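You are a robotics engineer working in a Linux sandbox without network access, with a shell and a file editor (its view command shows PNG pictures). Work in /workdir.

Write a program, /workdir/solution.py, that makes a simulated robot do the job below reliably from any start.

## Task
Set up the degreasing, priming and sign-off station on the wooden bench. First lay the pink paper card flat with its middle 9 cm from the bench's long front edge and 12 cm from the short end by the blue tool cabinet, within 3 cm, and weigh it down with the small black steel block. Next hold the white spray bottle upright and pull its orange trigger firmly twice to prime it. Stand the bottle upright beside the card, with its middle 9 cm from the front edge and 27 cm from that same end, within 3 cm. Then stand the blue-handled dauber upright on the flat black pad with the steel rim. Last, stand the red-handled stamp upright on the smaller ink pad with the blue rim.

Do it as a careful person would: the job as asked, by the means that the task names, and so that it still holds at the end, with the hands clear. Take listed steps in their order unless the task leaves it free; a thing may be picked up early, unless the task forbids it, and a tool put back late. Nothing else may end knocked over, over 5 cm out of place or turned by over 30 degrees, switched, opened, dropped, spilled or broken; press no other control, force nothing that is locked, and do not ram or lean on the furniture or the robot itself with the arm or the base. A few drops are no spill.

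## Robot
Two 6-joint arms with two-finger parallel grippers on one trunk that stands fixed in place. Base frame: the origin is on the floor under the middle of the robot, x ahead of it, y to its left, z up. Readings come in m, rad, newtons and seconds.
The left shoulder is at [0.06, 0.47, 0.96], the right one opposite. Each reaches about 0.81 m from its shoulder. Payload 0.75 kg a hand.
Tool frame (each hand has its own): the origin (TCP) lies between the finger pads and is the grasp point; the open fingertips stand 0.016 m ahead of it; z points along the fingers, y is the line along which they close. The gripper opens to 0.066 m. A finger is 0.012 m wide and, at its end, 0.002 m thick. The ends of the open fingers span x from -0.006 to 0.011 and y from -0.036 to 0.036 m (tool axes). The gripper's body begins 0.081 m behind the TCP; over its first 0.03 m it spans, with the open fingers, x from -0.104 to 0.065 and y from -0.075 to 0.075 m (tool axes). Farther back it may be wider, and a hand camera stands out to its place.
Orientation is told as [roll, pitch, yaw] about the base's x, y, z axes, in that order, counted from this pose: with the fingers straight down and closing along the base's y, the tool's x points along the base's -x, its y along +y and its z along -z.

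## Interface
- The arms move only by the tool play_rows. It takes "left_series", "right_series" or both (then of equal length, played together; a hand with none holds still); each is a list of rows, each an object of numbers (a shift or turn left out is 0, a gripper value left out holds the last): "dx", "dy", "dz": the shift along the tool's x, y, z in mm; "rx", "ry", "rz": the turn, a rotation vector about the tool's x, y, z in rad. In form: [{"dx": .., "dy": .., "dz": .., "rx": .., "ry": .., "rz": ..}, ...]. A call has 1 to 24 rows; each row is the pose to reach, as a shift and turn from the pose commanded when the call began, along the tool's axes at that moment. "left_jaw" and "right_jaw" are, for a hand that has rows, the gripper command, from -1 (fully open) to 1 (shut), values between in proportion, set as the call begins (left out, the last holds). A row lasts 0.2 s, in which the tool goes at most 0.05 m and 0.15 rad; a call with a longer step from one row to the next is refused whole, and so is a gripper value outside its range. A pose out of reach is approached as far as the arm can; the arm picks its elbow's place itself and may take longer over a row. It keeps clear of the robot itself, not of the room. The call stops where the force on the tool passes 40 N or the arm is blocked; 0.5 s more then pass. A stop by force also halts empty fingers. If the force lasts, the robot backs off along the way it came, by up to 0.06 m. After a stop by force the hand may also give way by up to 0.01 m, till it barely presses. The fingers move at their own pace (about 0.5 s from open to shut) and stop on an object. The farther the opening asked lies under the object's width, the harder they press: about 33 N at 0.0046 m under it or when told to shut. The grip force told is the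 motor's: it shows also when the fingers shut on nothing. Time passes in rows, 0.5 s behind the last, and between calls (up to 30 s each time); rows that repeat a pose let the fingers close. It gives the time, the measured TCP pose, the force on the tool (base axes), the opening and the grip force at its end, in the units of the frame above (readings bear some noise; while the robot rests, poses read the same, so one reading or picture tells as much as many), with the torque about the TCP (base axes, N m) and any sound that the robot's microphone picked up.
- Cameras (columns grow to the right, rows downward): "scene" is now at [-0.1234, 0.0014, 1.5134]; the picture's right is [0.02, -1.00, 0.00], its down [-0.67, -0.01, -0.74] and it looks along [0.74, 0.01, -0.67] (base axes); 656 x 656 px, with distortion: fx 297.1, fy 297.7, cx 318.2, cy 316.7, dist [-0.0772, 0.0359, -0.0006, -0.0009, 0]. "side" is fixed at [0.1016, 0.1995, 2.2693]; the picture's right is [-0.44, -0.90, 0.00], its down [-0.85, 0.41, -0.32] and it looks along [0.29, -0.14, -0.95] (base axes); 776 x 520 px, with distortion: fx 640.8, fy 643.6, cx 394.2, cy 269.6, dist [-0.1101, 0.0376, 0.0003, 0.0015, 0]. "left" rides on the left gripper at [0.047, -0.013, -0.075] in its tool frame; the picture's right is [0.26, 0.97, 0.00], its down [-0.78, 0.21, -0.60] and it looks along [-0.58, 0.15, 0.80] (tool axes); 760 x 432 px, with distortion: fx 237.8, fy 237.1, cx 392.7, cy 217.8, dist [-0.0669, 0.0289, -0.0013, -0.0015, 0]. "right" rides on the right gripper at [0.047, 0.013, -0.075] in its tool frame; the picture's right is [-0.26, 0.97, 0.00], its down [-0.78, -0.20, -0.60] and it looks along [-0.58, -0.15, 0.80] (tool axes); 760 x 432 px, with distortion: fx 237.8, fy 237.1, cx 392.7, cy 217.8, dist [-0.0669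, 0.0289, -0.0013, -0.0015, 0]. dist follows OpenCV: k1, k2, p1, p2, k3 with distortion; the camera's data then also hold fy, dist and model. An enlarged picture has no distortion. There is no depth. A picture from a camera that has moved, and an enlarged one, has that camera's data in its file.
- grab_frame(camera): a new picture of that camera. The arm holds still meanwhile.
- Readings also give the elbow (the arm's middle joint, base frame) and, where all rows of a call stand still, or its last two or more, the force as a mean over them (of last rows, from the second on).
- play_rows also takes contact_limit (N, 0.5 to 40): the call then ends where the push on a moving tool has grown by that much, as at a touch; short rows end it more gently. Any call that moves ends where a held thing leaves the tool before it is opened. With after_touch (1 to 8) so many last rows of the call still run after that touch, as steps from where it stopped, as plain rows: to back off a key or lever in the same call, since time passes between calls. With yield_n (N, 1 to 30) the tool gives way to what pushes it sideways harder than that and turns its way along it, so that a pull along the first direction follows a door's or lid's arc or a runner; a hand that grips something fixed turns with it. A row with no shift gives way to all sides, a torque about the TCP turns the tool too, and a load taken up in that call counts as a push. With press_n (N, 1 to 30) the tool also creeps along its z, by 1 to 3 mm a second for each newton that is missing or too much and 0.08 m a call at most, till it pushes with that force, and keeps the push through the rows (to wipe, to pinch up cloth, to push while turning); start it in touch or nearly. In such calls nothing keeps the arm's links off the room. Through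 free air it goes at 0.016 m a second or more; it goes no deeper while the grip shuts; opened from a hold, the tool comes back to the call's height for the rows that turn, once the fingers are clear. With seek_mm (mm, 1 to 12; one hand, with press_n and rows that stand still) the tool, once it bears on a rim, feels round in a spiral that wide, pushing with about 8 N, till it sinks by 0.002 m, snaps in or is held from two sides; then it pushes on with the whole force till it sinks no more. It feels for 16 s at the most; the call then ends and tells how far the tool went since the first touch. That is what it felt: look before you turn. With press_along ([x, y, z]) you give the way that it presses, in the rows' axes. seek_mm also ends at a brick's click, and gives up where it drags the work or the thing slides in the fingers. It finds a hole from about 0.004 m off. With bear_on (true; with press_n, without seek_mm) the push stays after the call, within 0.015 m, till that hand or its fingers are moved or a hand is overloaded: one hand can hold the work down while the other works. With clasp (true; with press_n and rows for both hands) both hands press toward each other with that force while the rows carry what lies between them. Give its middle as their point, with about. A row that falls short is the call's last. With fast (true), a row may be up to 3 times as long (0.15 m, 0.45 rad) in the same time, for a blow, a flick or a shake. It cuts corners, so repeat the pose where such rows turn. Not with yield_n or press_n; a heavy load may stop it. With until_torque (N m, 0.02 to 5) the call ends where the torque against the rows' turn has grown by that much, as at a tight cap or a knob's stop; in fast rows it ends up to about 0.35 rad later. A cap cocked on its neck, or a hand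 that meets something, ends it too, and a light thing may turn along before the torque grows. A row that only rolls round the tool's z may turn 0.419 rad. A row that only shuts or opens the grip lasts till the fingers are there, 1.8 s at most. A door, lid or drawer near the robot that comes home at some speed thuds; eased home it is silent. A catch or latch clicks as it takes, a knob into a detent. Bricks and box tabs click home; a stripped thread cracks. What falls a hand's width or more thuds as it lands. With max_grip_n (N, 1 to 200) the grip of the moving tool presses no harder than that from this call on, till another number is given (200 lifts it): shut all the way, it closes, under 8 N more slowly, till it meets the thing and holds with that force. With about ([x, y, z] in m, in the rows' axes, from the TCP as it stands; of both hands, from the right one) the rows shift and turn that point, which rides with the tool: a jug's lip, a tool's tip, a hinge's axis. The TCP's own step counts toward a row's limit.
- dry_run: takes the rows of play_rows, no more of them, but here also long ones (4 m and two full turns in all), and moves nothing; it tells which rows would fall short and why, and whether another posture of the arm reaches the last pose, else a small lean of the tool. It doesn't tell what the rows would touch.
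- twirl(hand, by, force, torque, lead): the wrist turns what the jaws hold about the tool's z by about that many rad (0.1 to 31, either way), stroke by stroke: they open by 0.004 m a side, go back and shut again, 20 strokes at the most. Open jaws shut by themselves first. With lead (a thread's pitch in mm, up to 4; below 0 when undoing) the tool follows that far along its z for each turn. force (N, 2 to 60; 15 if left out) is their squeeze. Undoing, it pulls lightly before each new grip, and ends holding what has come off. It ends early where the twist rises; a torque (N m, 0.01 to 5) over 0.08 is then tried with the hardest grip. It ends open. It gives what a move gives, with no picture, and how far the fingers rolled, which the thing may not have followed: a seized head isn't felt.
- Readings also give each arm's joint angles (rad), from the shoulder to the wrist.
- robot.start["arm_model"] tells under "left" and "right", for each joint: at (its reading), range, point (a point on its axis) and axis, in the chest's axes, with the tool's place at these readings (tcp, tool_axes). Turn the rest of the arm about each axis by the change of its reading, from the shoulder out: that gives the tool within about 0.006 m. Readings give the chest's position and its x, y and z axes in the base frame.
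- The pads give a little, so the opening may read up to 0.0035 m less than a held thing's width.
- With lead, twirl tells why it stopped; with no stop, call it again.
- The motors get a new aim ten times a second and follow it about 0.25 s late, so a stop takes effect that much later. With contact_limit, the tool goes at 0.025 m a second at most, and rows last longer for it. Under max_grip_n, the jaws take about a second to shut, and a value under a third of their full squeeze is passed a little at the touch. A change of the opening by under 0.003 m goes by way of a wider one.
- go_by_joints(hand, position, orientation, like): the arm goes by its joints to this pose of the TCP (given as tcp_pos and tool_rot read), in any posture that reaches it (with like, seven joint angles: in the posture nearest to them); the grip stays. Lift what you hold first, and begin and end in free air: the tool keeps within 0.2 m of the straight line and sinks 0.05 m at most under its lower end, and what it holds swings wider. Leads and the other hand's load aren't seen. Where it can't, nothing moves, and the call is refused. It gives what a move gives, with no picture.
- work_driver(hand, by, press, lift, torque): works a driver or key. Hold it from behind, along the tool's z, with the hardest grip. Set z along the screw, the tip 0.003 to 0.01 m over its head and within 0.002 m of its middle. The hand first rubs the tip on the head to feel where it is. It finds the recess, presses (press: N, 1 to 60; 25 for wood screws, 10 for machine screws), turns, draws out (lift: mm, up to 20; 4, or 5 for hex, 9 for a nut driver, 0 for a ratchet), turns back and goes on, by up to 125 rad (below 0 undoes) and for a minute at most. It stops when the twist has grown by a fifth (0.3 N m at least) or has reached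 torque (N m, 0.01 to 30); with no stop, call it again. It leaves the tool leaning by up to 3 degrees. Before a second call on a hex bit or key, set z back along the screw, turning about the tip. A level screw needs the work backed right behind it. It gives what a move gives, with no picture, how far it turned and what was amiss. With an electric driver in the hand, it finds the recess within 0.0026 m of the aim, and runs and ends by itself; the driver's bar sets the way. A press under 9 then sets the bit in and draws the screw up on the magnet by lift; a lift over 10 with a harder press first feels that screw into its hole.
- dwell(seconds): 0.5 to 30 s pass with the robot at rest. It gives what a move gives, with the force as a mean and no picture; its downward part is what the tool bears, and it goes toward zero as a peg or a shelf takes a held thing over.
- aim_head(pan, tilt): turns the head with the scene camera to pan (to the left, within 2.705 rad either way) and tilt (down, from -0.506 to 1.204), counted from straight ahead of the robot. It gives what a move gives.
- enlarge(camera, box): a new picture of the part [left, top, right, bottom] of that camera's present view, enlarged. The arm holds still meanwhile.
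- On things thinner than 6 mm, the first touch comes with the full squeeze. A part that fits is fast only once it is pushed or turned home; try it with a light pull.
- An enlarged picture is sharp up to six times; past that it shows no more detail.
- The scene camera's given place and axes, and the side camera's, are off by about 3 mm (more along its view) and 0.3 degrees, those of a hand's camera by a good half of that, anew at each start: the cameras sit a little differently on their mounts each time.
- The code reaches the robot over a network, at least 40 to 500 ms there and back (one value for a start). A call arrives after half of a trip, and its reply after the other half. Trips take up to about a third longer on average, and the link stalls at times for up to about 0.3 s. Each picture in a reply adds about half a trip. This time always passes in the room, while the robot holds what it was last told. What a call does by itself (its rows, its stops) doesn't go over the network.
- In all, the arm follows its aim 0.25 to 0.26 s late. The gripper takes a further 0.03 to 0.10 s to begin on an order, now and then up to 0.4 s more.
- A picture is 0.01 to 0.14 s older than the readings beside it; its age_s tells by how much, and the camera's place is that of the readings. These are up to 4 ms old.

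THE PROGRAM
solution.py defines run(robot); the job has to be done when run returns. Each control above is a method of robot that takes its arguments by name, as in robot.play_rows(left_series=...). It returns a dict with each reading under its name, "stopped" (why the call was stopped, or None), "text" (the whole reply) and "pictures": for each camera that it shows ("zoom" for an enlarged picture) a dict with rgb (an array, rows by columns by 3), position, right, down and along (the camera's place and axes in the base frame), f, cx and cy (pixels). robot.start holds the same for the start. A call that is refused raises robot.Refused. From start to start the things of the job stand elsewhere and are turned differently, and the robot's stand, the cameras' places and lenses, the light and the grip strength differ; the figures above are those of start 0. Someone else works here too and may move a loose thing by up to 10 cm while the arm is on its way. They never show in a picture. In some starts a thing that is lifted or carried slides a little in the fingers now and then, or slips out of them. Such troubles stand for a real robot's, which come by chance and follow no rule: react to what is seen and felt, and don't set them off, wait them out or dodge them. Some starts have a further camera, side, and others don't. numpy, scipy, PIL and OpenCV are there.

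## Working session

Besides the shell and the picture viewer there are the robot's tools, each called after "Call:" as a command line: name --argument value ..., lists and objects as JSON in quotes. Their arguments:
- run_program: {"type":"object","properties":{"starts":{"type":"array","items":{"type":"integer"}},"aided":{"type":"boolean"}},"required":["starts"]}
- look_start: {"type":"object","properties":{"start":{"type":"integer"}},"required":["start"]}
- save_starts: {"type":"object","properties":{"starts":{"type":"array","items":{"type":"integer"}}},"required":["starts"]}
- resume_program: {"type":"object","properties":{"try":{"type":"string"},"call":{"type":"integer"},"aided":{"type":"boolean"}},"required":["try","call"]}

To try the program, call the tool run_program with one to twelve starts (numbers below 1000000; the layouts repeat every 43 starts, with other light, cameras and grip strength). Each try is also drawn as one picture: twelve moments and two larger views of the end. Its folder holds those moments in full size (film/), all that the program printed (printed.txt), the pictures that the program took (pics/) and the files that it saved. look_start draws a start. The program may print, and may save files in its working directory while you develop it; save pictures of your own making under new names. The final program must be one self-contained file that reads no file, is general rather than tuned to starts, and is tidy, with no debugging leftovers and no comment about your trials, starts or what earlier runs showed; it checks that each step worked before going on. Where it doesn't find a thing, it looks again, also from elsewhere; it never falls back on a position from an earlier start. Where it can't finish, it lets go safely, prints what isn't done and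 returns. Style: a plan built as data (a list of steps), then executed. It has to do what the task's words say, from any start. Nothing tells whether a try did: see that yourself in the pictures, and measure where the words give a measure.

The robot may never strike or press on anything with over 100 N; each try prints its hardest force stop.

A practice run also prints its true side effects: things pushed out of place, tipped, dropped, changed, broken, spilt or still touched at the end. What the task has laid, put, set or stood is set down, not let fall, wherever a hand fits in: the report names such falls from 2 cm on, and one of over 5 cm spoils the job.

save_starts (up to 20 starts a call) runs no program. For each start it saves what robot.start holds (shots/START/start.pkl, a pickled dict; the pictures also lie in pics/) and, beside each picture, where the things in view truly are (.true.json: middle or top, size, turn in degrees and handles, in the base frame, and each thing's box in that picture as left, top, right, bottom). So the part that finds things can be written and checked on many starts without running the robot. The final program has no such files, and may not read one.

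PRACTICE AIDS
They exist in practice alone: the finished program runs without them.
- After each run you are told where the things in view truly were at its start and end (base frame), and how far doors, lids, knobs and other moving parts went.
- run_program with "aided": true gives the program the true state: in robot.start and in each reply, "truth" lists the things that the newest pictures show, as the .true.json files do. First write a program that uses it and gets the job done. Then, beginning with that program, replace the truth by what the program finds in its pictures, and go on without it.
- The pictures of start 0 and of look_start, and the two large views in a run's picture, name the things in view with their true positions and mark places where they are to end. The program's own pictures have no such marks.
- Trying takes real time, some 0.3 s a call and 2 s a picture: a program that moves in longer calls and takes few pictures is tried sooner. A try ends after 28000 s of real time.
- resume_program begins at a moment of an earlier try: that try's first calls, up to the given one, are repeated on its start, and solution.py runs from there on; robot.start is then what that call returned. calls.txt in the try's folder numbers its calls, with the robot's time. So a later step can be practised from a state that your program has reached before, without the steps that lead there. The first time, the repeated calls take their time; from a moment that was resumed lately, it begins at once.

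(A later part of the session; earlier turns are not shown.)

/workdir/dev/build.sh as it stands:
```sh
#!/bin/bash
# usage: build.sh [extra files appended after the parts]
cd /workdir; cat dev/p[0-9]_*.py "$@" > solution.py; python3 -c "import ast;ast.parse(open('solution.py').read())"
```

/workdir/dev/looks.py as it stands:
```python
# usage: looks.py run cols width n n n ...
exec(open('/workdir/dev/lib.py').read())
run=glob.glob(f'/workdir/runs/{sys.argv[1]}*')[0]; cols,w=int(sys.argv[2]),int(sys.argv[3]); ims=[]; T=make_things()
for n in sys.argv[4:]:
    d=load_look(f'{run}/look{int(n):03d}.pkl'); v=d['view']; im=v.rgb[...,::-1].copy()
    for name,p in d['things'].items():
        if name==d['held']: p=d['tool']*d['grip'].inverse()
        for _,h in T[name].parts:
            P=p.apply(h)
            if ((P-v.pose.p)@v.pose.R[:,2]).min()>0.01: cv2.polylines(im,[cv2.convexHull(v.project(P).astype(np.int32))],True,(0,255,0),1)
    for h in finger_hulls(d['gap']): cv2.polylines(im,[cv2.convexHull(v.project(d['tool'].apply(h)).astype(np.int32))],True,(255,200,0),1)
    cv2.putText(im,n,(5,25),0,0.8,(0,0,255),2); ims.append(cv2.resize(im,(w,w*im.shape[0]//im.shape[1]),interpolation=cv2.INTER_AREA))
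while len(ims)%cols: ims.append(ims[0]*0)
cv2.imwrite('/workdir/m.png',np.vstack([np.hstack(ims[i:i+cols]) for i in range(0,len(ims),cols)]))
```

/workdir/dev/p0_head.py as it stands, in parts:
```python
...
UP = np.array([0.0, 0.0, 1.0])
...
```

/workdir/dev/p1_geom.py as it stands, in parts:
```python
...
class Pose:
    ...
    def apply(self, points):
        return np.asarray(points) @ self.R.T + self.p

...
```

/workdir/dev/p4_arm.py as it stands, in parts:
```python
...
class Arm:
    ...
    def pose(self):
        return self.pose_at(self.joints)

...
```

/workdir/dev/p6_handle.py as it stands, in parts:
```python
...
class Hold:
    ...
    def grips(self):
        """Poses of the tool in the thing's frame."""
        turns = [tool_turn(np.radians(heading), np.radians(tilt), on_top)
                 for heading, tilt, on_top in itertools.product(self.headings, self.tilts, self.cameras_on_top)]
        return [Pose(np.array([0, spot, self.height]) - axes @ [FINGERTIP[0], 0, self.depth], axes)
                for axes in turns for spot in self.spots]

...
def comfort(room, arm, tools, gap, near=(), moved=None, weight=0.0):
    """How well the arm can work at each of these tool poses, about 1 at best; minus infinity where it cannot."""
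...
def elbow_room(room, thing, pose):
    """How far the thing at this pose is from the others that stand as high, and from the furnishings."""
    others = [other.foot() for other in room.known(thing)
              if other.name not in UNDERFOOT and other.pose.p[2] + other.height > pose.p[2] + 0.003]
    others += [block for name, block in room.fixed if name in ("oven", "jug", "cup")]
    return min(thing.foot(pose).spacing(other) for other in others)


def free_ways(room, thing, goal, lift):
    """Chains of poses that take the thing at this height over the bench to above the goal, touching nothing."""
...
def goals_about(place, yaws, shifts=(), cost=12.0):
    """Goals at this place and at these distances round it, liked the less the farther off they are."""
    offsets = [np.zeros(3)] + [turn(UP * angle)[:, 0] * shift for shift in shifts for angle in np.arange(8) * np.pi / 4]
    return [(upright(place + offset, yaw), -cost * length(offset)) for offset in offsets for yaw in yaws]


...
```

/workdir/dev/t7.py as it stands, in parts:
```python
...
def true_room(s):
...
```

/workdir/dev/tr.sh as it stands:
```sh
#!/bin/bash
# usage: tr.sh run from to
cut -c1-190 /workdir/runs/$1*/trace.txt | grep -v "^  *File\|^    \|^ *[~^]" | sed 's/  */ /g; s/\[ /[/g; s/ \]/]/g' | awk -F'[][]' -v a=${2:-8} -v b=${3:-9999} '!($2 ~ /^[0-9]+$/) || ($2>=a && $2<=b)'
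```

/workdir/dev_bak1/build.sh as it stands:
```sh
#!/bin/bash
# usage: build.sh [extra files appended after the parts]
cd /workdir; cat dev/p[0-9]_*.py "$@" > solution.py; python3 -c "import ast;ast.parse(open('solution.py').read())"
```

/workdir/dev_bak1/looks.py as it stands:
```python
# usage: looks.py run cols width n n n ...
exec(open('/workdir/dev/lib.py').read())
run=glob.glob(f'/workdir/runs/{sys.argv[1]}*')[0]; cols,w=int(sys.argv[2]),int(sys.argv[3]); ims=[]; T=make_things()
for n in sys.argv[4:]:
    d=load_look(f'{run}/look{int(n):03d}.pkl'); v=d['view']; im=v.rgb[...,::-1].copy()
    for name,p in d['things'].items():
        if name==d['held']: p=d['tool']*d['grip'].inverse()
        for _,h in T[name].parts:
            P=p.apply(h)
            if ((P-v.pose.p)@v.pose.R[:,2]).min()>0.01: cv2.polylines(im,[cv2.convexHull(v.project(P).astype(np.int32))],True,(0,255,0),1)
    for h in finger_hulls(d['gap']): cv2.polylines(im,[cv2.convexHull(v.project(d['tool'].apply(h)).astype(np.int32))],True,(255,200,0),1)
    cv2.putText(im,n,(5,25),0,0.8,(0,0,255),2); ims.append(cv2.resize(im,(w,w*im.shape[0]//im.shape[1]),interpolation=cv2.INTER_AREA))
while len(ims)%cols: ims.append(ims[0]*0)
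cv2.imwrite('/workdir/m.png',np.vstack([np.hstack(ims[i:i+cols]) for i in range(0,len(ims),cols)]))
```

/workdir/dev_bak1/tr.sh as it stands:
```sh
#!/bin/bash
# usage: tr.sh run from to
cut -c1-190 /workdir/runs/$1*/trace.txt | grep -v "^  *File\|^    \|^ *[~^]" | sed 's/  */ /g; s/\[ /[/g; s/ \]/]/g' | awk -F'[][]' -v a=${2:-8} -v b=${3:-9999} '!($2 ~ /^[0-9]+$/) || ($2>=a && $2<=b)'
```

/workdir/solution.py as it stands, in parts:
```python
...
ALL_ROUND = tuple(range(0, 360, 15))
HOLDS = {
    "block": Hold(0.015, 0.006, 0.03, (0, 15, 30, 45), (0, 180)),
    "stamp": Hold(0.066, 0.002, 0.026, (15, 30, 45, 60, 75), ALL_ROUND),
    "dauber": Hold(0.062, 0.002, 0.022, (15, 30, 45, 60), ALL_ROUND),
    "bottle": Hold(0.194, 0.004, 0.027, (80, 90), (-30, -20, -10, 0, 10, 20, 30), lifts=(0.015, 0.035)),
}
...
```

```bash
cd /workdir; (python3 dev/t7.py $(seq 2 2 42) > /tmp/a.txt &  python3 dev/t7.py $(seq 3 2 39) > /tmp/b.txt; wait); cat /tmp/a.txt /tmp/b.txt | sort -n | sed 's/ | bloc r h[-0-9]* t[0-9]*[bT] ([0-9,]*)//; s/ | daub l h[-0-9]* t[0-9]*[bT] ([0-9,]*)//' | cut -c1-260; bash dev/build.sh dev/dbg.py
```

```text
2 5s card r h-30 t30b (90,120) | bott l h-90 t80T (90,270) j3=1.67,1.30 | TROUBLE no way was found to move the stamp
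3 5s stam r h-10 t45T (220,40) | card r h105 t30b (90,120) | bott l h-90 t90T (90,270) j3=1.49,1.17 | stam r h-10 t45T (260,118)
4 6s ink  r h102 t30T (200,140) | card r h15 t30b (73,120) | ink  r h73 t30T (158,113) | overlap -10 | bott l h-70 t90T (80,280) j3=1.29,1.15 | stam r h37 t60T (158,113)
5 6s ink  r h73 t30T (220,220) | card r h30 t30b (73,120) | ink  r h44 t30T (160,115) | overlap -11 | bott l h-70 t90T (69,351) j3=1.73,1.29 | bott r h82 t90T (90,270) j3=1.40,1.33 | stam r h36 t60T (160,115)
6 5s ink  r h40 t30b (220,200) | card r h15 t30b (90,103) | ink  r h11 t30T (98,175) | overlap -9 | bott l h-90 t90T (90,270) j3=1.39,1.37 | stam r h36 t45T (98,175)
7 4s card r h45 t30b (90,120) | bott l h-70 t90T (90,270) j3=1.49,1.29 | TROUBLE no way was found to move the stamp
8 4s stam r h-10 t45T (240,80) | card r h60 t30b (90,120) | bott l h-60 t90T (42,370) j3=1.09,1.09 | bott r h82 t90T (90,270) j3=1.36,1.31 | stam r h35 t60T (253,216)
9 5s stam r h-41 t45T (220,160) | card r h105 t30b (96,126) | bott l h-70 t90T (73,334) j3=1.62,1.18 | bott r h82 t90T (90,270) j3=1.74,1.65 | stam r h49 t45T (178,42)
10 5s stam r h54 t45T (220,240) | card r h30 t30b (90,120) | bott l h-70 t90T (90,270) j3=1.58,1.29 | TROUBLE no way was found to move the stamp
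11 5s stam r h-4 t45T (240,60) | card r h-30 t30b (90,120) | bott l h-70 t90T (80,280) j3=1.50,1.15 | stam r h56 t60T (272,175)
12 7s ink  r h-6 t30b (240,260) | card r h15 t30b (73,120) | ink  r h23 t30b (197,176) | overlap 18 | bott l h-70 t90T (80,280) j3=1.51,1.13 | stam r h31 t45T (197,176)
13 8s stam r h-30 t45T (220,60) | card r h45 t30b (90,120) | bott l h-70 t90T (86,335) j3=1.51,1.14 | bott r h82 t90T (90,270) j3=1.68,1.65 | stam r h45 t60T (283,258)
14 7s stam r h10 t30T (220,180) | card r h45 t30b (90,120) | bott l h-70 t90T (90,270) j3=1.62,1.29 | TROUBLE no way was found to move the stamp
15 7s stam r h-19 t45T (220,60) | card r h15 t30b (90,120) | bott l h-70 t90T (78,329) j3=1.19,1.15 | bott r h82 t90T (90,270) j3=1.41,1.33 | stam r h41 t60T (259,235)
16 5s card r h30 t30b (90,120) | bott l h-90 t90T (90,270) j3=1.70,1.17 | stam r h71 t60T (200,207)
17 6s card r h30 t30b (90,120) | bott l h-90 t90T (90,270) j3=1.72,1.72 | TROUBLE no way was found to move the stamp
18 11s card r h-60 t30b (90,120) | bott l h-70 t90T (99,363) j3=1.27,1.22 | stam r h33 t45T (220,40) | bott r h82 t90T (90,270) j3=1.58,1.47 | stam r h-27 t45T (277,138)
19 5s card r h30 t30b (90,120) | bott l h-70 t90T (90,270) j3=1.51,1.29 | TROUBLE no way was found to move the stamp
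20 5s card r h15 t30b (90,120) | bott l h-90 t90T (90,270) j3=1.32,1.17 | TROUBLE no way was found to move the stamp
21 5s ink  r h8 t15T (160,40) | card r h45 t30b (90,137) | ink  r h8 t15T (92,91) | overlap -24 | TROUBLE no way was found to move the block | bott l h-70 t90T (90,270) j3=1.81,1.29 | stam r h49 t45T (92,91)
22 6s stam r h57 t45T (200,260) | card r h15 t30b (90,120) | bott l h-70 t90T (93,344) j3=1.18,1.14 | bott r h82 t90T (90,270) j3=1.30,1.30 | TROUBLE no way was found to move the stamp
23 5s card r h0 t30b (81,120) | bott l h-90 t90T (90,270) j3=1.51,1.25 | stam r h62 t30T (249,232)
24 4s card r h0 t30b (90,120) | bott l h-70 t90T (90,270) j3=1.50,1.27 | stam r h64 t60T (246,57)
25 5s card r h60 t30b (81,120) | bott l h-80 t90T (76,357) j3=1.14,1.14 | bott r h82 t90T (90,270) j3=1.68,1.65 | stam r h69 t45T (258,258)
26 5s stam r h-9 t45T (140,40) | card r h-30 t30b (90,120) | bott l h-70 t90T (90,270) j3=1.65,1.29 | stam r h-39 t45T (268,113)
27 5s stam r h61 t45T (220,60) | card r h-0 t30b (90,120) | bott l h-90 t90T (90,270) j3=1.54,1.17 | stam r h46 t60T (234,208)
28 7s card r h-0 t30b (90,137) L100 | bott l h-100 t90T (90,270) j3=1.61,1.26 | stam r h-10 t30T (271,204)
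29 4s card r h30 t30b (90,120) | bott l h-70 t90T (80,280) j3=1.40,1.14 | TROUBLE no way was found to move the stamp
30 4s card r h120 t30b (90,120) | bloc r h0 tnanb (90,120) | bott l h-90 t90T (90,270) j3=1.60,1.26 | TROUBLE no way was found to move the stamp
31 6s stam r h61 t30T (200,40) | card r h30 t30b (90,120) | bott l h-80 t90T (50,328) j3=1.39,1.15 | bott r h90 t90T (90,270) j3=1.72,1.68 | stam r h61 t60T (236,252)
32 6s stam r h-10 t45T (240,80) | card r h30 t30b (90,120) | bott l h-70 t90T (90,270) j3=1.76,1.29 | stam r h5 t45T (257,181)
33 5s card r h15 t30b (90,120) | bott l h-90 t90T (90,270) j3=1.38,1.26 | TROUBLE no way was found to move the stamp
34 4s card r h-0 t30b (90,120) | bott l h-90 t90T (90,270) j3=1.43,1.17 | TROUBLE no way was found to move the stamp
35 5s stam r h44 t30T (200,40) | card r h30 t30b (90,120) | bott l h-70 t90T (90,270) j3=1.52,1.29 | stam r h44 t60T (214,168)
36 5s card r h-30 t30b (81,120) | bott l h-90 t90T (90,270) j3=1.83,1.25 | stam r h23 t45T (266,122)
37 5s card r h30 t30b (90,120) | bott l h-70 t90T (88,340) j3=1.30,1.15 | bott r h82 t90T (90,270) j3=1.34,1.33 | stam r h28 t60T (282,205)
38 5s ink  r h17 t30T (240,180) | card r h30 t30b (84,126) | ink  r h17 t30T (112,190) | overlap -7 | bott l h-70 t90T (80,280) j3=1.48,1.15 | stam r h41 t45T (112,190)
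39 5s stam r h-6 t45T (220,200) | card r h-60 t30b (90,120) | bott l h-70 t90T (80,280) j3=1.56,1.13 | TROUBLE no way was found to move the stamp
40 4s card r h15 t30b (90,137) | bott l h-90 t90T (90,270) j3=1.79,1.45 | stam r h-9 t45T (277,204) L45
42 5s card r h105 t30b (90,120) | bott l h-90 t90T (90,270) j3=1.70,1.25 | stam r h42 t60T (235,156)/workdir/dev/t7.py:23: RuntimeWarning: invalid value encountered in arccos
  out.append(f"{thing.name[:4]} {m.arm.side[0]} h{np.degrees(np.arctan2(z[1,2],z[0,2])):.0f} t{np.degrees(np.arccos(-z[2,2])):.0f}{'T' if z[2,0]>0 else 'b'} ({g[0]:.0f},{g[1]:.0f})"+(f" L{lift:.0f}" if lift>26 else '')+(f" j3={m.path[0,2]:.2f},{m.path[-1,2]:.2f}" if thing.name=='bottle' else ''))
```

Call:
run_program --starts '[0]' --aided true

```text
start 0: the program ran to its end; ended at 205 s after 147 calls; force stops 0; side effects: none; picture: runs/018_start0/film.png
truly, at the start (base frame, m): index card middle [0.465, -0.085, 0.901], turned 180.0 degrees; fitting bench top top [0.73, 0.85, 0.9], turned -90.0 degrees; setting block middle [0.451, -0.327, 0.912], turned 18.0 degrees; spray bottle middle [0.418, 0.055, 1.035], turned 90.0 degrees; spray bottle trigger middle [0.418, 0.019, 1.125], turned to -0.0 degrees (shut 0.0, open 20.0); primer dauber middle [0.421, 0.372, 0.942], turned 98.0 degrees; primer pad middle [0.513, 0.131, 0.909], turned -98.0 degrees; rubber stamp middle [0.581, -0.167, 0.939], turned 151.0 degrees; ink pad middle [0.597, -0.247, 0.907], turned 176.0 degrees
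truly, at the end (base frame, m): index card middle [0.472, -0.234, 0.901], turned -178.0 degrees; fitting bench top top [0.73, 0.85, 0.9], turned -90.0 degrees; setting block middle [0.476, -0.233, 0.915], turned 18.0 degrees; spray bottle middle [0.476, -0.097, 1.035], turned 97.0 degrees; spray bottle trigger middle [0.48, -0.133, 1.125], turned to -0.0 degrees (shut 0.0, open 20.0); primer dauber middle [0.515, 0.129, 0.961], turned 82.0 degrees; primer pad middle [0.513, 0.131, 0.909], turned -98.0 degrees; rubber stamp middle [0.598, -0.246, 0.953], turned 158.0 degrees; ink pad middle [0.597, -0.246, 0.907], turned 176.0 degrees; plastic cup middle [0.5, 0.56, 0.95], turned 180.0 degrees; kitchen scale tare button middle [0.464, 0.725, 0.919], slid to -0.0 (shut 0.0, open 0.002); kitchen scale middle [0.55, 0.78, 0.909], turned -90.0 degrees; adhesive nozzle middle [0.64, 0.505, 0.93], turned 180.0 degrees
truly, parts that move: spray bottle trigger turns from 0 (shut) to 20 (open) degrees: -0 at the start, -0 to 17.2 on the way, -0 at the end; kitchen scale tare button slides from 0 (shut) to 2 (open) mm: -0 at the start, -0 to -0 on the way, -0 at the end; warming oven heat dial turns from 0 (shut) to 270 (open) degrees: -0 at the start, -0 to -0 on the way, -0 at the end; warming oven door turns from 0 (shut) to 110 (open) degrees: 0 at the start, 0 to 0 on the way, 0 at the end; right fitting bench drawer slides from 0 (shut) to 465 (open) mm: 0 at the start, 0 to 0 on the way, 0 at the end
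Setback while trying to hold the bottle upright and pull its trigger twice: the left hand does not see the bottle.
Setback while trying to stand the dauber on the primer pad: the primer pad is not to be seen.
All steps are done.
```

View /workdir/runs/018_start0/film.png

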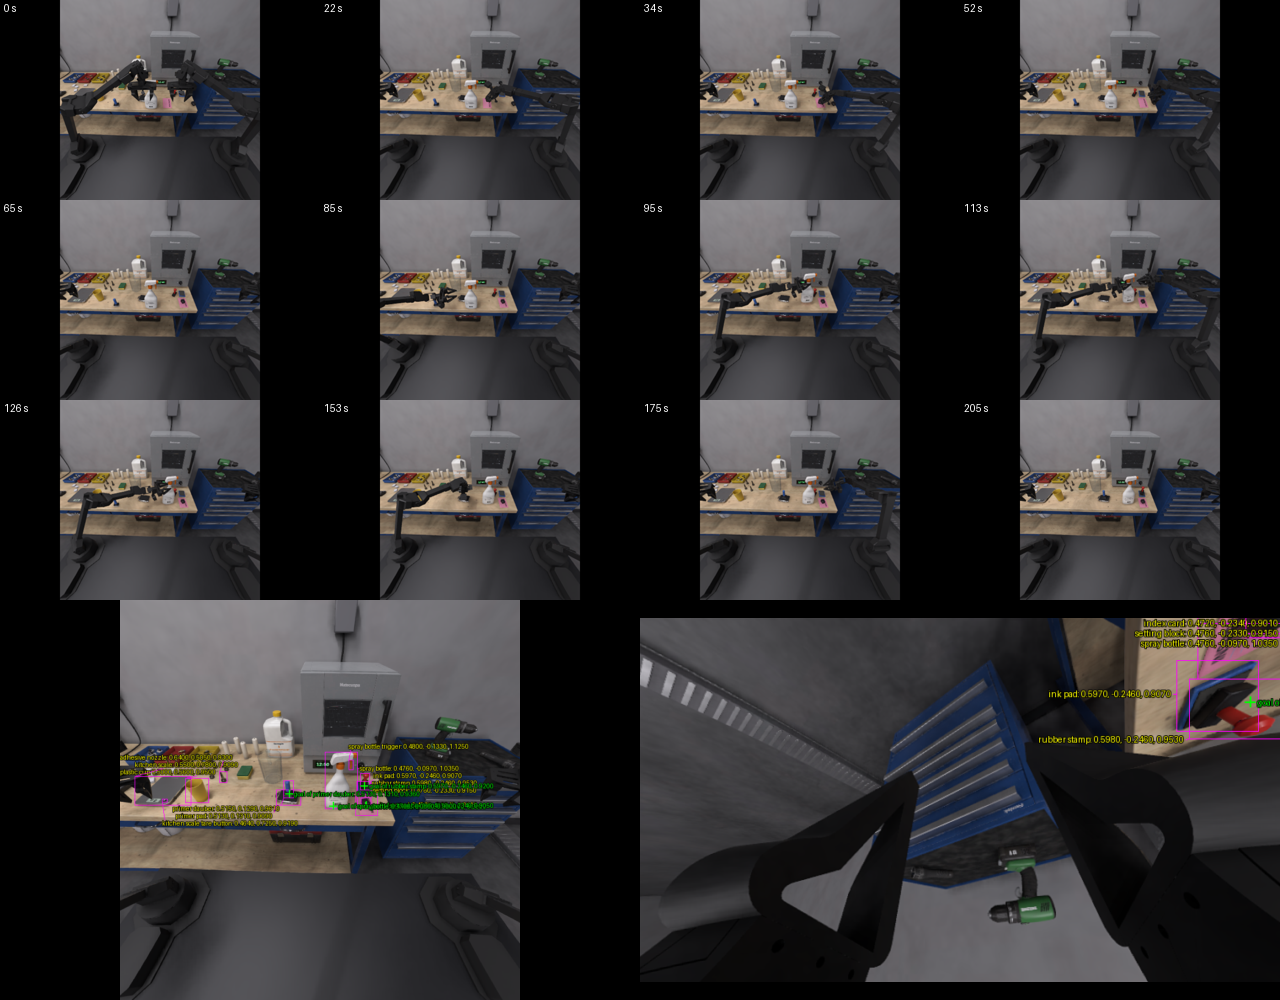

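```bash
cd /workdir; cat > dev/tr2.sh <<'E'
#!/bin/bash
# compact trace: tr2.sh run from to
bash /workdir/dev/tr.sh "$@" | sed -E 's/ F \[[^]]*\] gap/ g/; s/ t [0-9.]+//; s/ err \[.*//; s/\. / /g; s/\.\]/]/g; s/ dq \[.*lead/ L/' | awk '/ play /{p=$0; next} /\] at /{sub(/^\[[0-9]+\] at/,"",$0); print p $0; p=""; next} {if(p!="")print p; p=""; print}' | cut -c1-170
E
bash dev/tr2.sh 018 8 100
```

```text
[9] play r 13 g 0.0359 0.1  [416.7 -100.1 119.5] miss [-7.5 13 -5.8] [-1.1 -0.1 0.6] L [6 11 -8 -6 -8 2]
[10] look right fix [5.1 -3.7 1.7] [2.5 2.2 -1]
[10] fit card 0.97 1.0 moved [0 0.7] 0 true [5.5 2.9]
[11] play r 6 g 0.0359 0.0  [446.1 -89.8 67.7] miss [-1.5 -0.8 -0.4] [-0.2 0 0.2] L [-1 9 -4 -9 -12 6]
[12] look right fix [1.9 1.4 0.8] [-0 0.1 -0]
[12] fit card 0.96 0.93 moved [-0.4 -0.1] 0 true [5.1 2.7]
[13] play r 3 g 0.0359 0.1  [457.4 -79.3 38.8] miss [-1.5 -1.8 -0.8] [-0.2 0 0.1] L [0 10 -5 -8 -13 9]
[14] play r 2 g 0.0359 0.0  [459.1 -76.9 38.9] miss [0.3 0.7 -0.7] [0.3 0.1 -0.5] L [-1 8 -5 2 -2 -2]
[15] look right fix [1.4 1.1 1] [0.1 0.1 0]
[15] fit card 0.93 0.8 moved [-1.2 0] 0 true [3.9 2.7]
[16] play r 2 g 0.0359 0.1  [460.5 -71.9 29.1] miss [-2.1 0.7 1.5] [0.2 -0.5 0.6] L [3 12 -6 -12 -4 1]
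[17] play r 2 g 0.0359 0.1  [462.6 -73.9 25.6] miss [0 -1.2 -2] [-0.4 -0 0] L [-3 11 -10 -6 4 8]
[18] play r 2 g 0.0359 0.0  [462.3 -71.9 28.4] miss [-0.3 0.8 0.8] [0.3 0.4 -0.1] L [-0 0 -4 -7 -1 3]
[19] play r 2 g 0.0359 0.1  [464.9 -70.1 21.2] miss [-0.2 0.1 -0.1] [-0.3 -0.1 -0.3] L [1 9 -2 -4 -14 -3]
[21] play r 15 {'press_n': 4, 'press_along': array([0.5 , -0.01, 0.87])} g 0.0356 0.1  [473.2 -205.6 21.2] miss [-3.6 5.9 0.7] [1.1 -0.6 0.6] L [-15 -20 -1 -29 43 19]
[22] look right fix [-0.4 1.6 0.3] [0.2 0.1 0]
[22] fit card 0.92 0.75 moved [1.5 15.6] 2 true [3.8 2.3]
[23] play r 3 {'press_n': 4, 'press_along': array([0.5 , -0.01, 0.87])} g 0.0357 0.1  [472.7 -226.2 20.4] miss [-1.7 -0.3 -1.1] [-0 0.1 0.4] L [-14 -22 1 -40 47 34]
[24] look right fix [1 0.8 1.2] [0 0.1 -0.1]
[24] fit card 0.92 0.75 moved [0.9 2.7] 0 true [3.6 2.7]
[25] play r 5 g 0.036 0.0  [471.9 -237.4 50.7] miss [-1.8 -12 -21] [-1.7 2.1 -0.9] L [3 -46 -36 -34 46 35]
[26] look right fix [1.1 1 0.7] [-0 0 -0]
[26] fit card 0.95 0.81 moved [0.1 -6.9] 0 true [4.7 1.8]
[26] DONE {'card': [89.0, 115.0]}
[26] STEP put the ink pad back, if it was in the card's way
[26] DONE {'ink pad': [215.0, 102.0]}
[26] STEP weigh the card down with the block
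[26] choose block right head 0 tilt 0 top False turn 2 goal [89.2 115.4 1] lift 20.0 0.5
[26] choose block right head 0 tilt 0 top False turn 2 goal [89.2 115.4 1] lift 20.0 0.5
[28] play r 7 g 0.0618 0.1  [451.7 -329.5 144.5] miss [-3.8 -4.3 3.5] [-0.3 -0.7 -0.9] L [4 10 -58 -14 56 7]
[29] look right fix [0.6 0.1 1.3] [0 0.2 0.1]
[29] fit block 0.87 0.99 moved [1.8 -0.5] 3 true [3.4 0.6]
[30] play r 6 g 0.0618 0.0  [458.6 -322.7 74.2] miss [1.4 2.8 -0.8] [0.1 0.1 -0.1] L [4 -2 -26 -7 40 -7]
[31] look right fix [0.5 -0.4 0.2] [0.1 0.1 0.1]
[31] fit block 0.85 0.97 moved [0 0] -1 true [3.4 0.6]
[32] play r 3 g 0.0618 0.0  [459 -326.4 42.5] miss [1.7 -0.8 0.5] [-0.4 0 0.1] L [4 -9 -14 -11 32 4]
[33] look right fix [0.7 -0.4 -0.3] [-0.1 0.1 0.1]
[33] fit block 0.87 0.97 moved [0 0] -1 true [3.4 0.6]
[34] play r 2 g 0.0618 0.1  [456 -322.5 20.9] miss [-1.3 3.2 -0.1] [0.3 0.3 0.5] L [6 -13 -10 -9 28 12]
[35] play r 2 g 0.0618 0.0  [457.4 -327.1 18] miss [0.1 -1.5 -3] [-0 -0.1 -0.3] L [2 -25 -18 -18 39 10]
[36] play r 2 g 0.0618 0.0  [457.2 -324.4 20.6] miss [-0 1.2 -0.4] [-0 0 0.3] L [5 -37 -32 -11 47 3]
[38] play r 2 g 0.0294 33.5  [455.2 -324.6 37] miss [-2.1 -0.6 -4.2] [-0.2 0.5 0.1] L [6 -48 -40 -16 49 10]
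[38] choose block right head -179 tilt 1 top True turn 1 goal [89.2 115.4 1] lift 20.0 0.0
[39] play r 6 g 0.0294 33.6  [479.9 -232.9 48.8] miss [-0 -1.7 6.7] [-0.2 -0.6 -0.5] L [6 -6 -40 -9 43 7]
[40] look right fix [1.4 -0.1 0.7] [0 -0 -0.2]
[40] fit card 0.94 0.55 moved [0.5 -0.5] 0 true [5.2 1.3]
[41] play r 2 g 0.0294 32.8  [479.1 -230.4 29.3] miss [-1.4 1.3 -0.8] [0.3 0 0.2] L [5 -7 -24 -8 38 0]
[42] play r 6 g 0.0294 32.8  [482.1 -231.6 25.5] miss [1.7 0.1 7.4] [0.1 -0.5 -0] L [-1 -0 -10 -15 25 8]
[44] play r 6 g 0.0618 0.0  [481.6 -234.7 76.8] miss [-0.6 -1.9 -3.7] [-0.2 0.2 -0.2] L [4 -34 -54 -16 54 6]
[45] look right fix [1 0.1 0.5] [0.1 -0.1 -0]
[45] fit block 0.84 1.0 moved [0.6 0.9] 2 true [3.6 1.3]
[45] DONE {'card': [90.0, 115.0], 'block': [92.0, 116.0]}
[45] STEP hold the bottle upright and pull its trigger twice
[45] choose bottle left head -76 tilt 90 top True turn 0 goal [90 270 0] lift 24.0 0.6
[45] choose bottle left head -76 tilt 90 top True turn 0 goal [90 270 0] lift 24.0 0.5
[46] play r 12 g 0.0618 0.0  [270.5 -541.1 242.5] miss [-8.2 0.5 -1.3] [0.6 -0.9 -0.2] L [31 -2 -60 -28 56 19]
[48] play l 21 g 0.059 0.0  [380.5 166.3 185.7] miss [-11.2 -15.6 -5.3] [0.2 2 -3.5] L [7 12 4 0 -13 5]
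[49] look left fix [9.8 10.8 -0.5] [1.1 -0 3.1]
[49] fit bottle 0.56 0.7 moved [-0.5 4.2] 2 true [3.4 10.9]
[50] play l 5 g 0.059 0.0  [405.5 121.8 192] miss [0 0.2 1] [0.2 -0.1 -0.1] L [4 16 -12 4 -6 -11]
[51] look left FAILED fix [-0.4 -1.1 -0.3] [0 0 0]
[51] TROUBLE the left hand does not see the bottle
[52] play l 21 g 0.059 0.1  [269.8 545.2 246.4] miss [-1.9 3.4 -0.3] [-0.9 0 -0] L [34 -14 -11 -36 0 26]
[56] fit card 0.96 0.78 moved [1.2 -0.5] 0 true [6.4 0.8]
[56] fit bottle 0.88 0.66 moved [0.8 -4.2] -2 true [4.1 6.7]
[56] fit stamp 0.87 1.0 moved [0 0] -2 true [6.3 1.1]
[56] fit dauber 0.75 1.0 moved [0 0] 0 true [10.9 11]
[56] fit ink pad 0.64 1.0 moved [2.3 -1.2] 0 true [7.4 -0.4]
[56] fit primer pad 0.75 0.52 moved [4.3 0.4] -2 true [8.9 4.1]
[56] fit block 0.77 1.0 moved [0.7 0] -8 true [4.3 1.3]
[56] fit card 0.94 0.78 moved [-1 -0.3] 0 true [5.3 0.4]
[56] fit stamp 0.92 1.0 moved [-1.2 0] 1 true [5.1 1.1]
[56] fit ink pad 0.75 1.0 moved [-2 1.2] 1 true [5.5 0.8]
[56] fit block 0.82 1.0 moved [-0.9 -0.3] 5 true [3.5 0.9]
[56] fit bottle 0.89 0.65 moved [0 0] 1 true [4.1 6.7]
[56] fit primer pad 0.8 0.52 moved [-3.3 -0.3] 3 true [5.6 3.7]
[56] fit dauber 0.78 1.0 moved [0 0] 0 true [10.9 11]
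[56] choose bottle left head -65 tilt 90 top True turn -10 goal [90 270 0] lift 24.0 0.3
[56] choose bottle left head -75 tilt 90 top True turn 0 goal [90 270 0] lift 24.0 0.3
[57] play l 21 g 0.059 0.1  [375.6 169.6 187.5] miss [-14.2 -11.8 -3.5] [0.9 1.4 -3] L [6 16 5 6 -7 -2]
[58] look left fix [0.8 4.2 3.2] [-1.2 0.7 0.8]
[58] fit bottle 0.83 0.65 moved [0.9 4.6] -2 true [5 11.3]
[59] play l 6 g 0.059 0.1  [410.4 123.3 189.9] miss [0.4 0.5 -1.1] [-0.3 0 -0.2] L [6 13 -15 0 -14 -5]
[60] look left fix [-1.7 -1 -0.7] [-0 -0.1 -0.1]
[60] fit bottle 0.83 0.66 moved [0.8 -2.1] 0 true [5.9 9.2]
[61] play l 3 g 0.059 0.1  [419.1 89.4 192] miss [0.9 0.9 1] [-0.1 -0 0.1] L [6 12 -12 -2 -14 4]
[62] look left fix [-0.6 -1.5 -0] [0.1 0 0]
[62] fit bottle 0.89 0.54 moved [0.4 -2.7] -5 true [6.2 6.5]
[63] play l 2 g 0.059 0.2  [424.6 66.6 190.2] miss [0.9 1.1 -0.8] [0.3 0.3 0.3] L [4 14 -13 -9 5 -2]
[65] play l 6 g 0.0273 33.3  [434.3 57.9 211.4] miss [0.5 -1.5 -2.8] [0.2 0.2 -0.4] L [3 -15 -18 14 -3 -3]
[65] choose bottle left head -82 tilt 90 top True turn 8 goal [90 270 0] lift 24.0 0.1
[66] play l 8 g 0.0273 32.9  [477.2 -71.8 217.2] miss [0.3 1.8 3] [-0.3 -0.1 0.3] L [4 -7 -25 3 -1 6]
[68] play r 18 g 0.0653 0.0  [481.2 -195 233] miss [-9.7 15.1 -7.7] [-0.9 -1.3 5] L [7 -1 -41 2 -1 48]
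[69] look right fix [-1.9 -0.2 0.3] [0.1 -0.5 -0.1]
[70] play r 2 g 0.0653 0.1  [492.5 -177.4 232.9] miss [4.8 -2 -4.6] [0.2 0.9 0.3] L [10 -44 -22 -4 -10 43]
[71] play r 2 g 0.0653 0.1  [487.7 -174.5 235] miss [-0 0.9 -2.5] [0.1 -0 0.1] L [8 -48 -26 -17 -10 43]
[72] look right fix [-2.1 2.1 -0.3] [-0.1 0.2 -0.2]
[72] trigger moved [-4 -0.4 -0.5] z 26.5 [(0, None, [0.926, 1.196]), (None, -0.0, None)]
[74] play r 2 g 0.0046 0.0  [483.1 -161.5 238.4] miss [0.8 -0.6 2.8] [0.3 -0 -0.2] L [9 -44 -24 -8 -7 39]
[75] play r 2 g 0.0046 0.2  [481.7 -160.3 236.9] miss [-0.6 0.5 1.3] [0.2 -0.2 -0.1] L [8 -32 -26 -21 -2 41]
[76] trigger moved [0.5 0 -1] z 25.5 [(0, None, [0.925, 1.196]), (None, -0.0, None)]
[77] play r 2 g 0.0046 0.1  [482 -149.5 239.8] miss [0.4 -1.6 6.4] [0.4 -0.5 0.1] L [7 -2 -42 -13 -3 49]
[78] play r 2 g 0.0046 0.0  [482.5 -147.8 232.3] miss [1 0.1 -1.1] [0 -0 0.1] L [7 -7 -23 -19 -5 41]
[79] trigger moved [-1 -0.1 -0] z 25.5 [(0, None, [0.925, 1.196]), (None, -0.0, None)]
[80] play r 3 g 0.0046 0.4 {'heard': 'click'} [485.8 -114.5 238] miss [9.5 -12 8.9] [0.6 -0.5 -1] L [32 2 -31 -16 -13 44]
[81] play r 6 g 0.0046 0.1  [485.9 -162.2 228] miss [4.1 -1.3 -6.6] [-0.6 0.4 0] L [1 -45 -25 -16 5 42]
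[82] play r 2 g 0.0046 0.1  [482.9 -160.7 232] miss [-0.2 0.5 1.1] [-0.1 0.1 0.2] L [6 -46 -19 -3 2 35]
[83] trigger moved [-0.5 -0 2.5] z 24.8 [(5, None, [0.917, 1.196]), (None, -0.0, None)]
[84] play r 2 g 0.0046 0.0  [482.5 -150.1 239.7] miss [1.1 -1.8 7.5] [0.6 -0.7 0.1] L [6 -7 -35 -9 -6 48]
[85] play r 2 g 0.0046 0.0  [481.3 -148.8 231.7] miss [-0.1 -0.4 -0.6] [-0 0.1 -0] L [6 -6 -22 -20 -6 39]
[86] trigger moved [-0 0 -0.5] z 24.3 [(5, None, [0.917, 1.195]), (None, -0.0, None)]
[87] play r 3 g 0.0048 0.9 {'heard': 'click'} [486.2 -113.8 234.1] miss [9.3 -11.1 6.4] [0.6 -0.1 -1] L [29 -2 -32 -14 -14 41]
[88] play r 6 g 0.0046 0.0  [487.7 -161.9 226.9] miss [5.1 -0.7 -6] [0 0.5 -0.3] L [-0 -47 -26 -23 7 45]
[89] play r 3 g 0.0046 0.0  [486 -196.6 234.6] miss [-0.6 -0.6 -0.6] [-0.2 0 0.2] L [1 -47 -26 -18 4 45]
[90] play r 18 g 0.0046 0.0  [275.1 -543.6 246.3] miss [-3.2 -2 1.8] [0.4 -3.6 -2.8] L [32 -3 -56 -38 49 19]
[90] DONE {'bottle': [86.0, 271.0]}
[90] STEP stand the bottle beside the card
[91] play l 6 g 0.0265 32.9  [477 -71.2 197.2] miss [-2.1 2.9 11.7] [-1.2 -0.3 0] L [-1 20 14 -9 0 0]
[93] play l 6 g 0.0584 0.1  [462 -11.6 177.2] miss [0.2 2.3 -8] [0.5 1 0.3] L [-2 -30 7 3 7 -10]
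[94] look left fix [-3.1 -3 -0.7] [0.5 -0.4 -0.1]
[94] fit bottle 0.83 0.6 moved [5.9 -12.3] 1 true [3.2 7.3]
[94] DONE {'bottle': [91.0, 258.0]}
[94] STEP stand the dauber on the primer pad
[94] choose dauber left head -68 tilt 45 top True turn -13 goal [129.8 482.5 19] lift 20.0 0.4
[94] choose dauber left head 22 tilt 30 top True turn -13 goal [129.8 482.5 19] lift 20.0 0.4
[97] play l 20 g 0.0535 0.0  [372.1 359.8 168] miss [-1 0.8 1.9] [-0.6 -0.4 -0.1] L [4 -9 0 -15 9 1]
[98] look left fix [-1.1 -0.8 1.6] [0 0.4 -0.4]
[98] fit dauber 0.74 1.0 moved [-3.8 -3.1] 1 true [7.1 7.9]
[99] play l 6 g 0.0535 0.1  [400.3 367.9 109.9] miss [0.4 -0 0.9] [-0.1 0 -0.2] L [4 18 4 -19 -3 19]
[100] look left fix [0.5 -0.3 -1.7] [0.1 0 0.1]
[100] fit dauber 0.83 1.0 moved [-0.5 -0.5] 0 true [6.6 7.4]
```

```bash
cd /workdir; bash dev/tr2.sh 018 101 150 | grep -v "fit \(card\|block\|bottle\)" | head -60; python3 dev/looks.py 018 2 700 $(ls runs/018*/look1[01]*.pkl | sed 's/.*look//; s/.pkl//' | sed -n 2,5p)
python3 - <<'E'
__name__='x'
exec(open('/workdir/dev/t7.py').read())
for s in (2,7,10,17,39):
    room=true_room(s); th=room.things['stamp']; base=room.things['ink pad']; arm=room.arms['right']; hold=HOLDS['stamp']; G=hold.grips()
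    tk=comfort(room,arm,[th.pose*g for g in G],hold.opening,['stamp'])
    goals=goals_about(base.pose.apply(UP*base.height),base.pose.yaw+np.radians(ALL_ROUND))
    print(s,np.isfinite(tk).sum(),[round(elbow_room(room,th,g),3) for g,_ in goals[:6]],[len(free_ways(room,th,g,0.02)) for g,_ in goals[:6]])
E
```

```text
[101] play l 3 g 0.0535 0.2  [414.7 373.6 80.1] miss [0 -0.3 -0.3] [0 -0.1 -0] L [-0 14 4 -15 -1 12]
[102] look left fix [0.2 -0.8 -1.1] [-0 0 0.1]
[102] fit dauber 0.83 1.0 moved [0 -0.5] 2 true [6.6 6.9]
[103] play l 2 g 0.0535 0.0  [423.6 377.6 61.8] miss [-0.8 0.2 -0.4] [0 0.3 -0.1] L [-2 12 3 -19 -3 12]
[105] play l 2 g 0.0202 33.3  [424 377.1 80.8] miss [-0.7 -0.9 -0.3] [-0.4 0.2 0.1] L [1 -17 -14 -14 13 1]
[105] choose dauber left head 25 tilt 30 top True turn -17 goal [129.8 482.5 19] lift 20.0 0.0
[106] play l 14 g 0.0202 33.0  [514 135.6 101.2] miss [-1.6 1.4 1.1] [0.6 -0 0.1] L [4 15 -18 -6 4 0]
[107] look left fix [-0.4 -3.3 -1.4] [-0 0 -0.1]
[107] fit primer pad 0.85 0.27 moved [0.2 -0.5] -1 true [5.8 3.2]
[108] fit primer pad 0.72 0.24 moved [-9.4 -13.6] 22 true [-3.8 -9.9]
[108] TROUBLE the primer pad is not to be seen
[109] play l 6 g 0.0202 33.0  [516.3 133.6 79.4] miss [2.8 0.7 3.2] [0 -0.6 0.2] L [-1 11 13 -9 -8 8]
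[111] play l 6 g 0.0541 0.1  [487.4 129.6 121.6] miss [1.6 0.3 -5.4] [0.2 0.5 0.2] L [7 -27 -10 -12 3 2]
[112] look left fix [-0.6 -1.5 0.5] [0.1 0.1 -0.1]
[112] fit dauber 0.92 0.58 moved [1.2 0] 3 true [6.2 5.1]
[114] play l 14 g 0.0541 0.0  [266.5 547.4 248.6] miss [-2.5 2.7 0.1] [-0 -0.5 0.3] L [30 -11 -0 -24 8 28]
[118] fit stamp 0.82 0.59 moved [2.4 0] -23 true [7.5 1.1]
[118] fit dauber 0.76 0.57 moved [2.2 1.7] 1 true [8.4 6.8]
[118] fit ink pad 0.66 1.0 moved [2.1 -1.4] 0 true [7.6 -0.6]
[118] fit primer pad 0.86 0.78 moved [3.5 0] -4 true [9.1 3.7]
[118] fit stamp 0.83 0.58 moved [-1.2 0] -2 true [6.3 1.1]
[118] fit ink pad 0.75 1.0 moved [-1.9 1.1] 0 true [5.7 0.5]
[118] fit dauber 0.83 0.54 moved [2.7 -0.3] -20 true [11.1 6.5]
[118] fit primer pad 0.86 0.79 moved [-2.1 -0.8] 3 true [6.9 2.9]
[118] DONE {'dauber': [137.0, 483.0], 'primer pad': [131.0, 482.0]}
[118] STEP stand the stamp on the ink pad
[118] choose stamp right head 50 tilt 60 top True turn 21 goal [215.3 101.6 13] lift 20.0 0.1
[118] choose stamp right head 80 tilt 60 top True turn -39 goal [215.3 101.6 13] lift 20.0 0.2
[120] play r 17 g 0.0578 0.1  [567.9 -252.8 116.2] miss [-0.8 18.7 -8.2] [-0 -0 3.8] L [-0 -13 -28 -14 9 42]
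[121] look right fix [-2 1.8 -1.1] [0.2 0.5 -0.1]
[121] fit stamp 0.93 0.99 moved [-1.8 1.2] 24 true [4.5 2.3]
[121] choose stamp right head 59 tilt 60 top True turn 13 goal [215.3 101.6 13] lift 20.0 0.1
[122] play r 4 g 0.0578 0.2  [533.8 -253.3 124.2] miss [4.1 2.9 -0.2] [1.4 0.1 0.3] L [5 -53 -15 -51 1 66]
[123] look right fix [-3.2 2.2 -0.8] [-0 0.2 -0.1]
[123] fit stamp 0.94 1.0 moved [0.3 -0.2] 5 true [4.8 2.1]
[124] play r 6 g 0.0578 0.1  [566.8 -212.4 97.7] miss [3.1 -2.7 6.3] [-0.1 -0.8 0.2] L [5 -15 -28 -54 11 60]
[125] play r 2 g 0.0578 0.2  [563.5 -208.7 91.5] miss [-0.2 1.1 0.1] [0 -0.1 -0] L [3 -14 -13 -46 6 54]
[126] look right fix [-2.3 2.1 -0.7] [0 0.1 -0]
[126] fit stamp 0.94 1.0 moved [0 0] 0 true [4.8 2.1]
[127] play r 3 g 0.0578 0.0  [579.2 -186.1 77.7] miss [2.9 -2 2.8] [0.5 0.2 -0.1] L [5 -14 -25 -49 -2 56]
[128] play r 2 g 0.0578 0.1  [576.4 -184.2 71.1] miss [0.1 -0.1 -3.8] [-0.3 -0.1 -0] L [4 -42 -14 -54 4 59]
[129] play r 2 g 0.0578 0.0  [577.2 -184.1 73.4] miss [0.9 -0 -1.5] [-0.4 -0 -0.1] L [-3 -50 -26 -56 16 63]
[130] look right fix [-2 2.2 -0.6] [-0.1 0.1 0]
[130] fit stamp 0.94 1.0 moved [0 0] 1 true [4.8 2.1]
[131] play r 2 g 0.0578 0.1  [586.3 -169.3 70.5] miss [1.9 -1.5 6.1] [0.5 -0.3 0] L [3 -15 -24 -47 11 59]
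[132] play r 2 g 0.0578 0.0  [584 -167 64.2] miss [-0.5 0.8 -0.2] [-0.1 -0.1 0.3] L [2 -16 -6 -45 1 51]
[134] play r 2 g 0.0251 32.9  [583.3 -167.6 74.2] miss [-1.2 -0.2 -8.9] [-1 0.8 0.5] L [2 -57 -26 -47 10 55]
[134] choose stamp right head 65 tilt 59 top True turn 6 goal [215.3 101.6 13] lift 20.0 0.0
[135] play r 6 g 0.0251 34.1  [602.2 -253.4 101] miss [0.4 -4.3 4.9] [-0.6 -0.4 -0.5] L [1 -15 -27 -32 14 36]
[136] look right fix [-2.5 0.8 -1] [-0.1 0.1 0]
[136] fit ink pad 0.65 0.16 moved [-0.9 0.2] -1 true [4.8 0.7]
[137] fit ink pad 0.77 0.79 moved [-1 0] 0 true [4.7 0.5]
[138] play r 2 g 0.0251 33.3  [603.2 -249.3 84] miss [2.4 -0.1 -0.1] [-0 0.1 0.1] L [4 -17 -9 -18 6 31]
[139] play r 6 g 0.0251 33.0  [602.1 -248.1 77.2] miss [1.4 1 5.1] [0.9 -0 -0.4] L [4 -14 -4 -31 4 25]
[141] play r 6 g 0.058 0.0  [585.4 -298.9 95.8] miss [0.4 -1.2 -7.3] [-0.2 0.6 -0.1] L [-0 -56 -13 -28 17 36]
[142] look right fix [-3.3 1.6 -1] [-0 0.2 -0]
[142] fit stamp 0.68 0.47 moved [-0.9 2.6] 5 true [4.2 4.1]
[142] DONE {'stamp': [215.0, 106.0], 'ink pad': [214.0, 102.0]}
[143] play r 17 g 0.058 0.1  [271.7 -546.9 247.2] miss [-7.9 -5.4 1.9] [-0.3 -2.6 -3.1] L [34 -4 -55 -34 50 20]
[147] fit stamp 0.46 0.49 moved [2.8 -3.5] -10 true [7 0.6]
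2 12 [0.046, 0.047, 0.048, 0.046, 0.046, 0.049] [2, 2, 2, 2, 2, 2]
7 18 [0.04, 0.041, 0.041, 0.04, 0.04, 0.043] [2, 2, 2, 2, 2, 2]
10 70 [0.064, 0.062, 0.062, 0.064, 0.069, 0.075] [2, 2, 2, 2, 2, 2]
17 17 [0.068, 0.073, 0.077, 0.067, 0.07, 0.065] [2, 2, 2, 2, 2, 2]
39 70 [0.019, 0.019, 0.02, 0.025, 0.03, 0.038] [2, 2, 2, 2, 2, 2]
```

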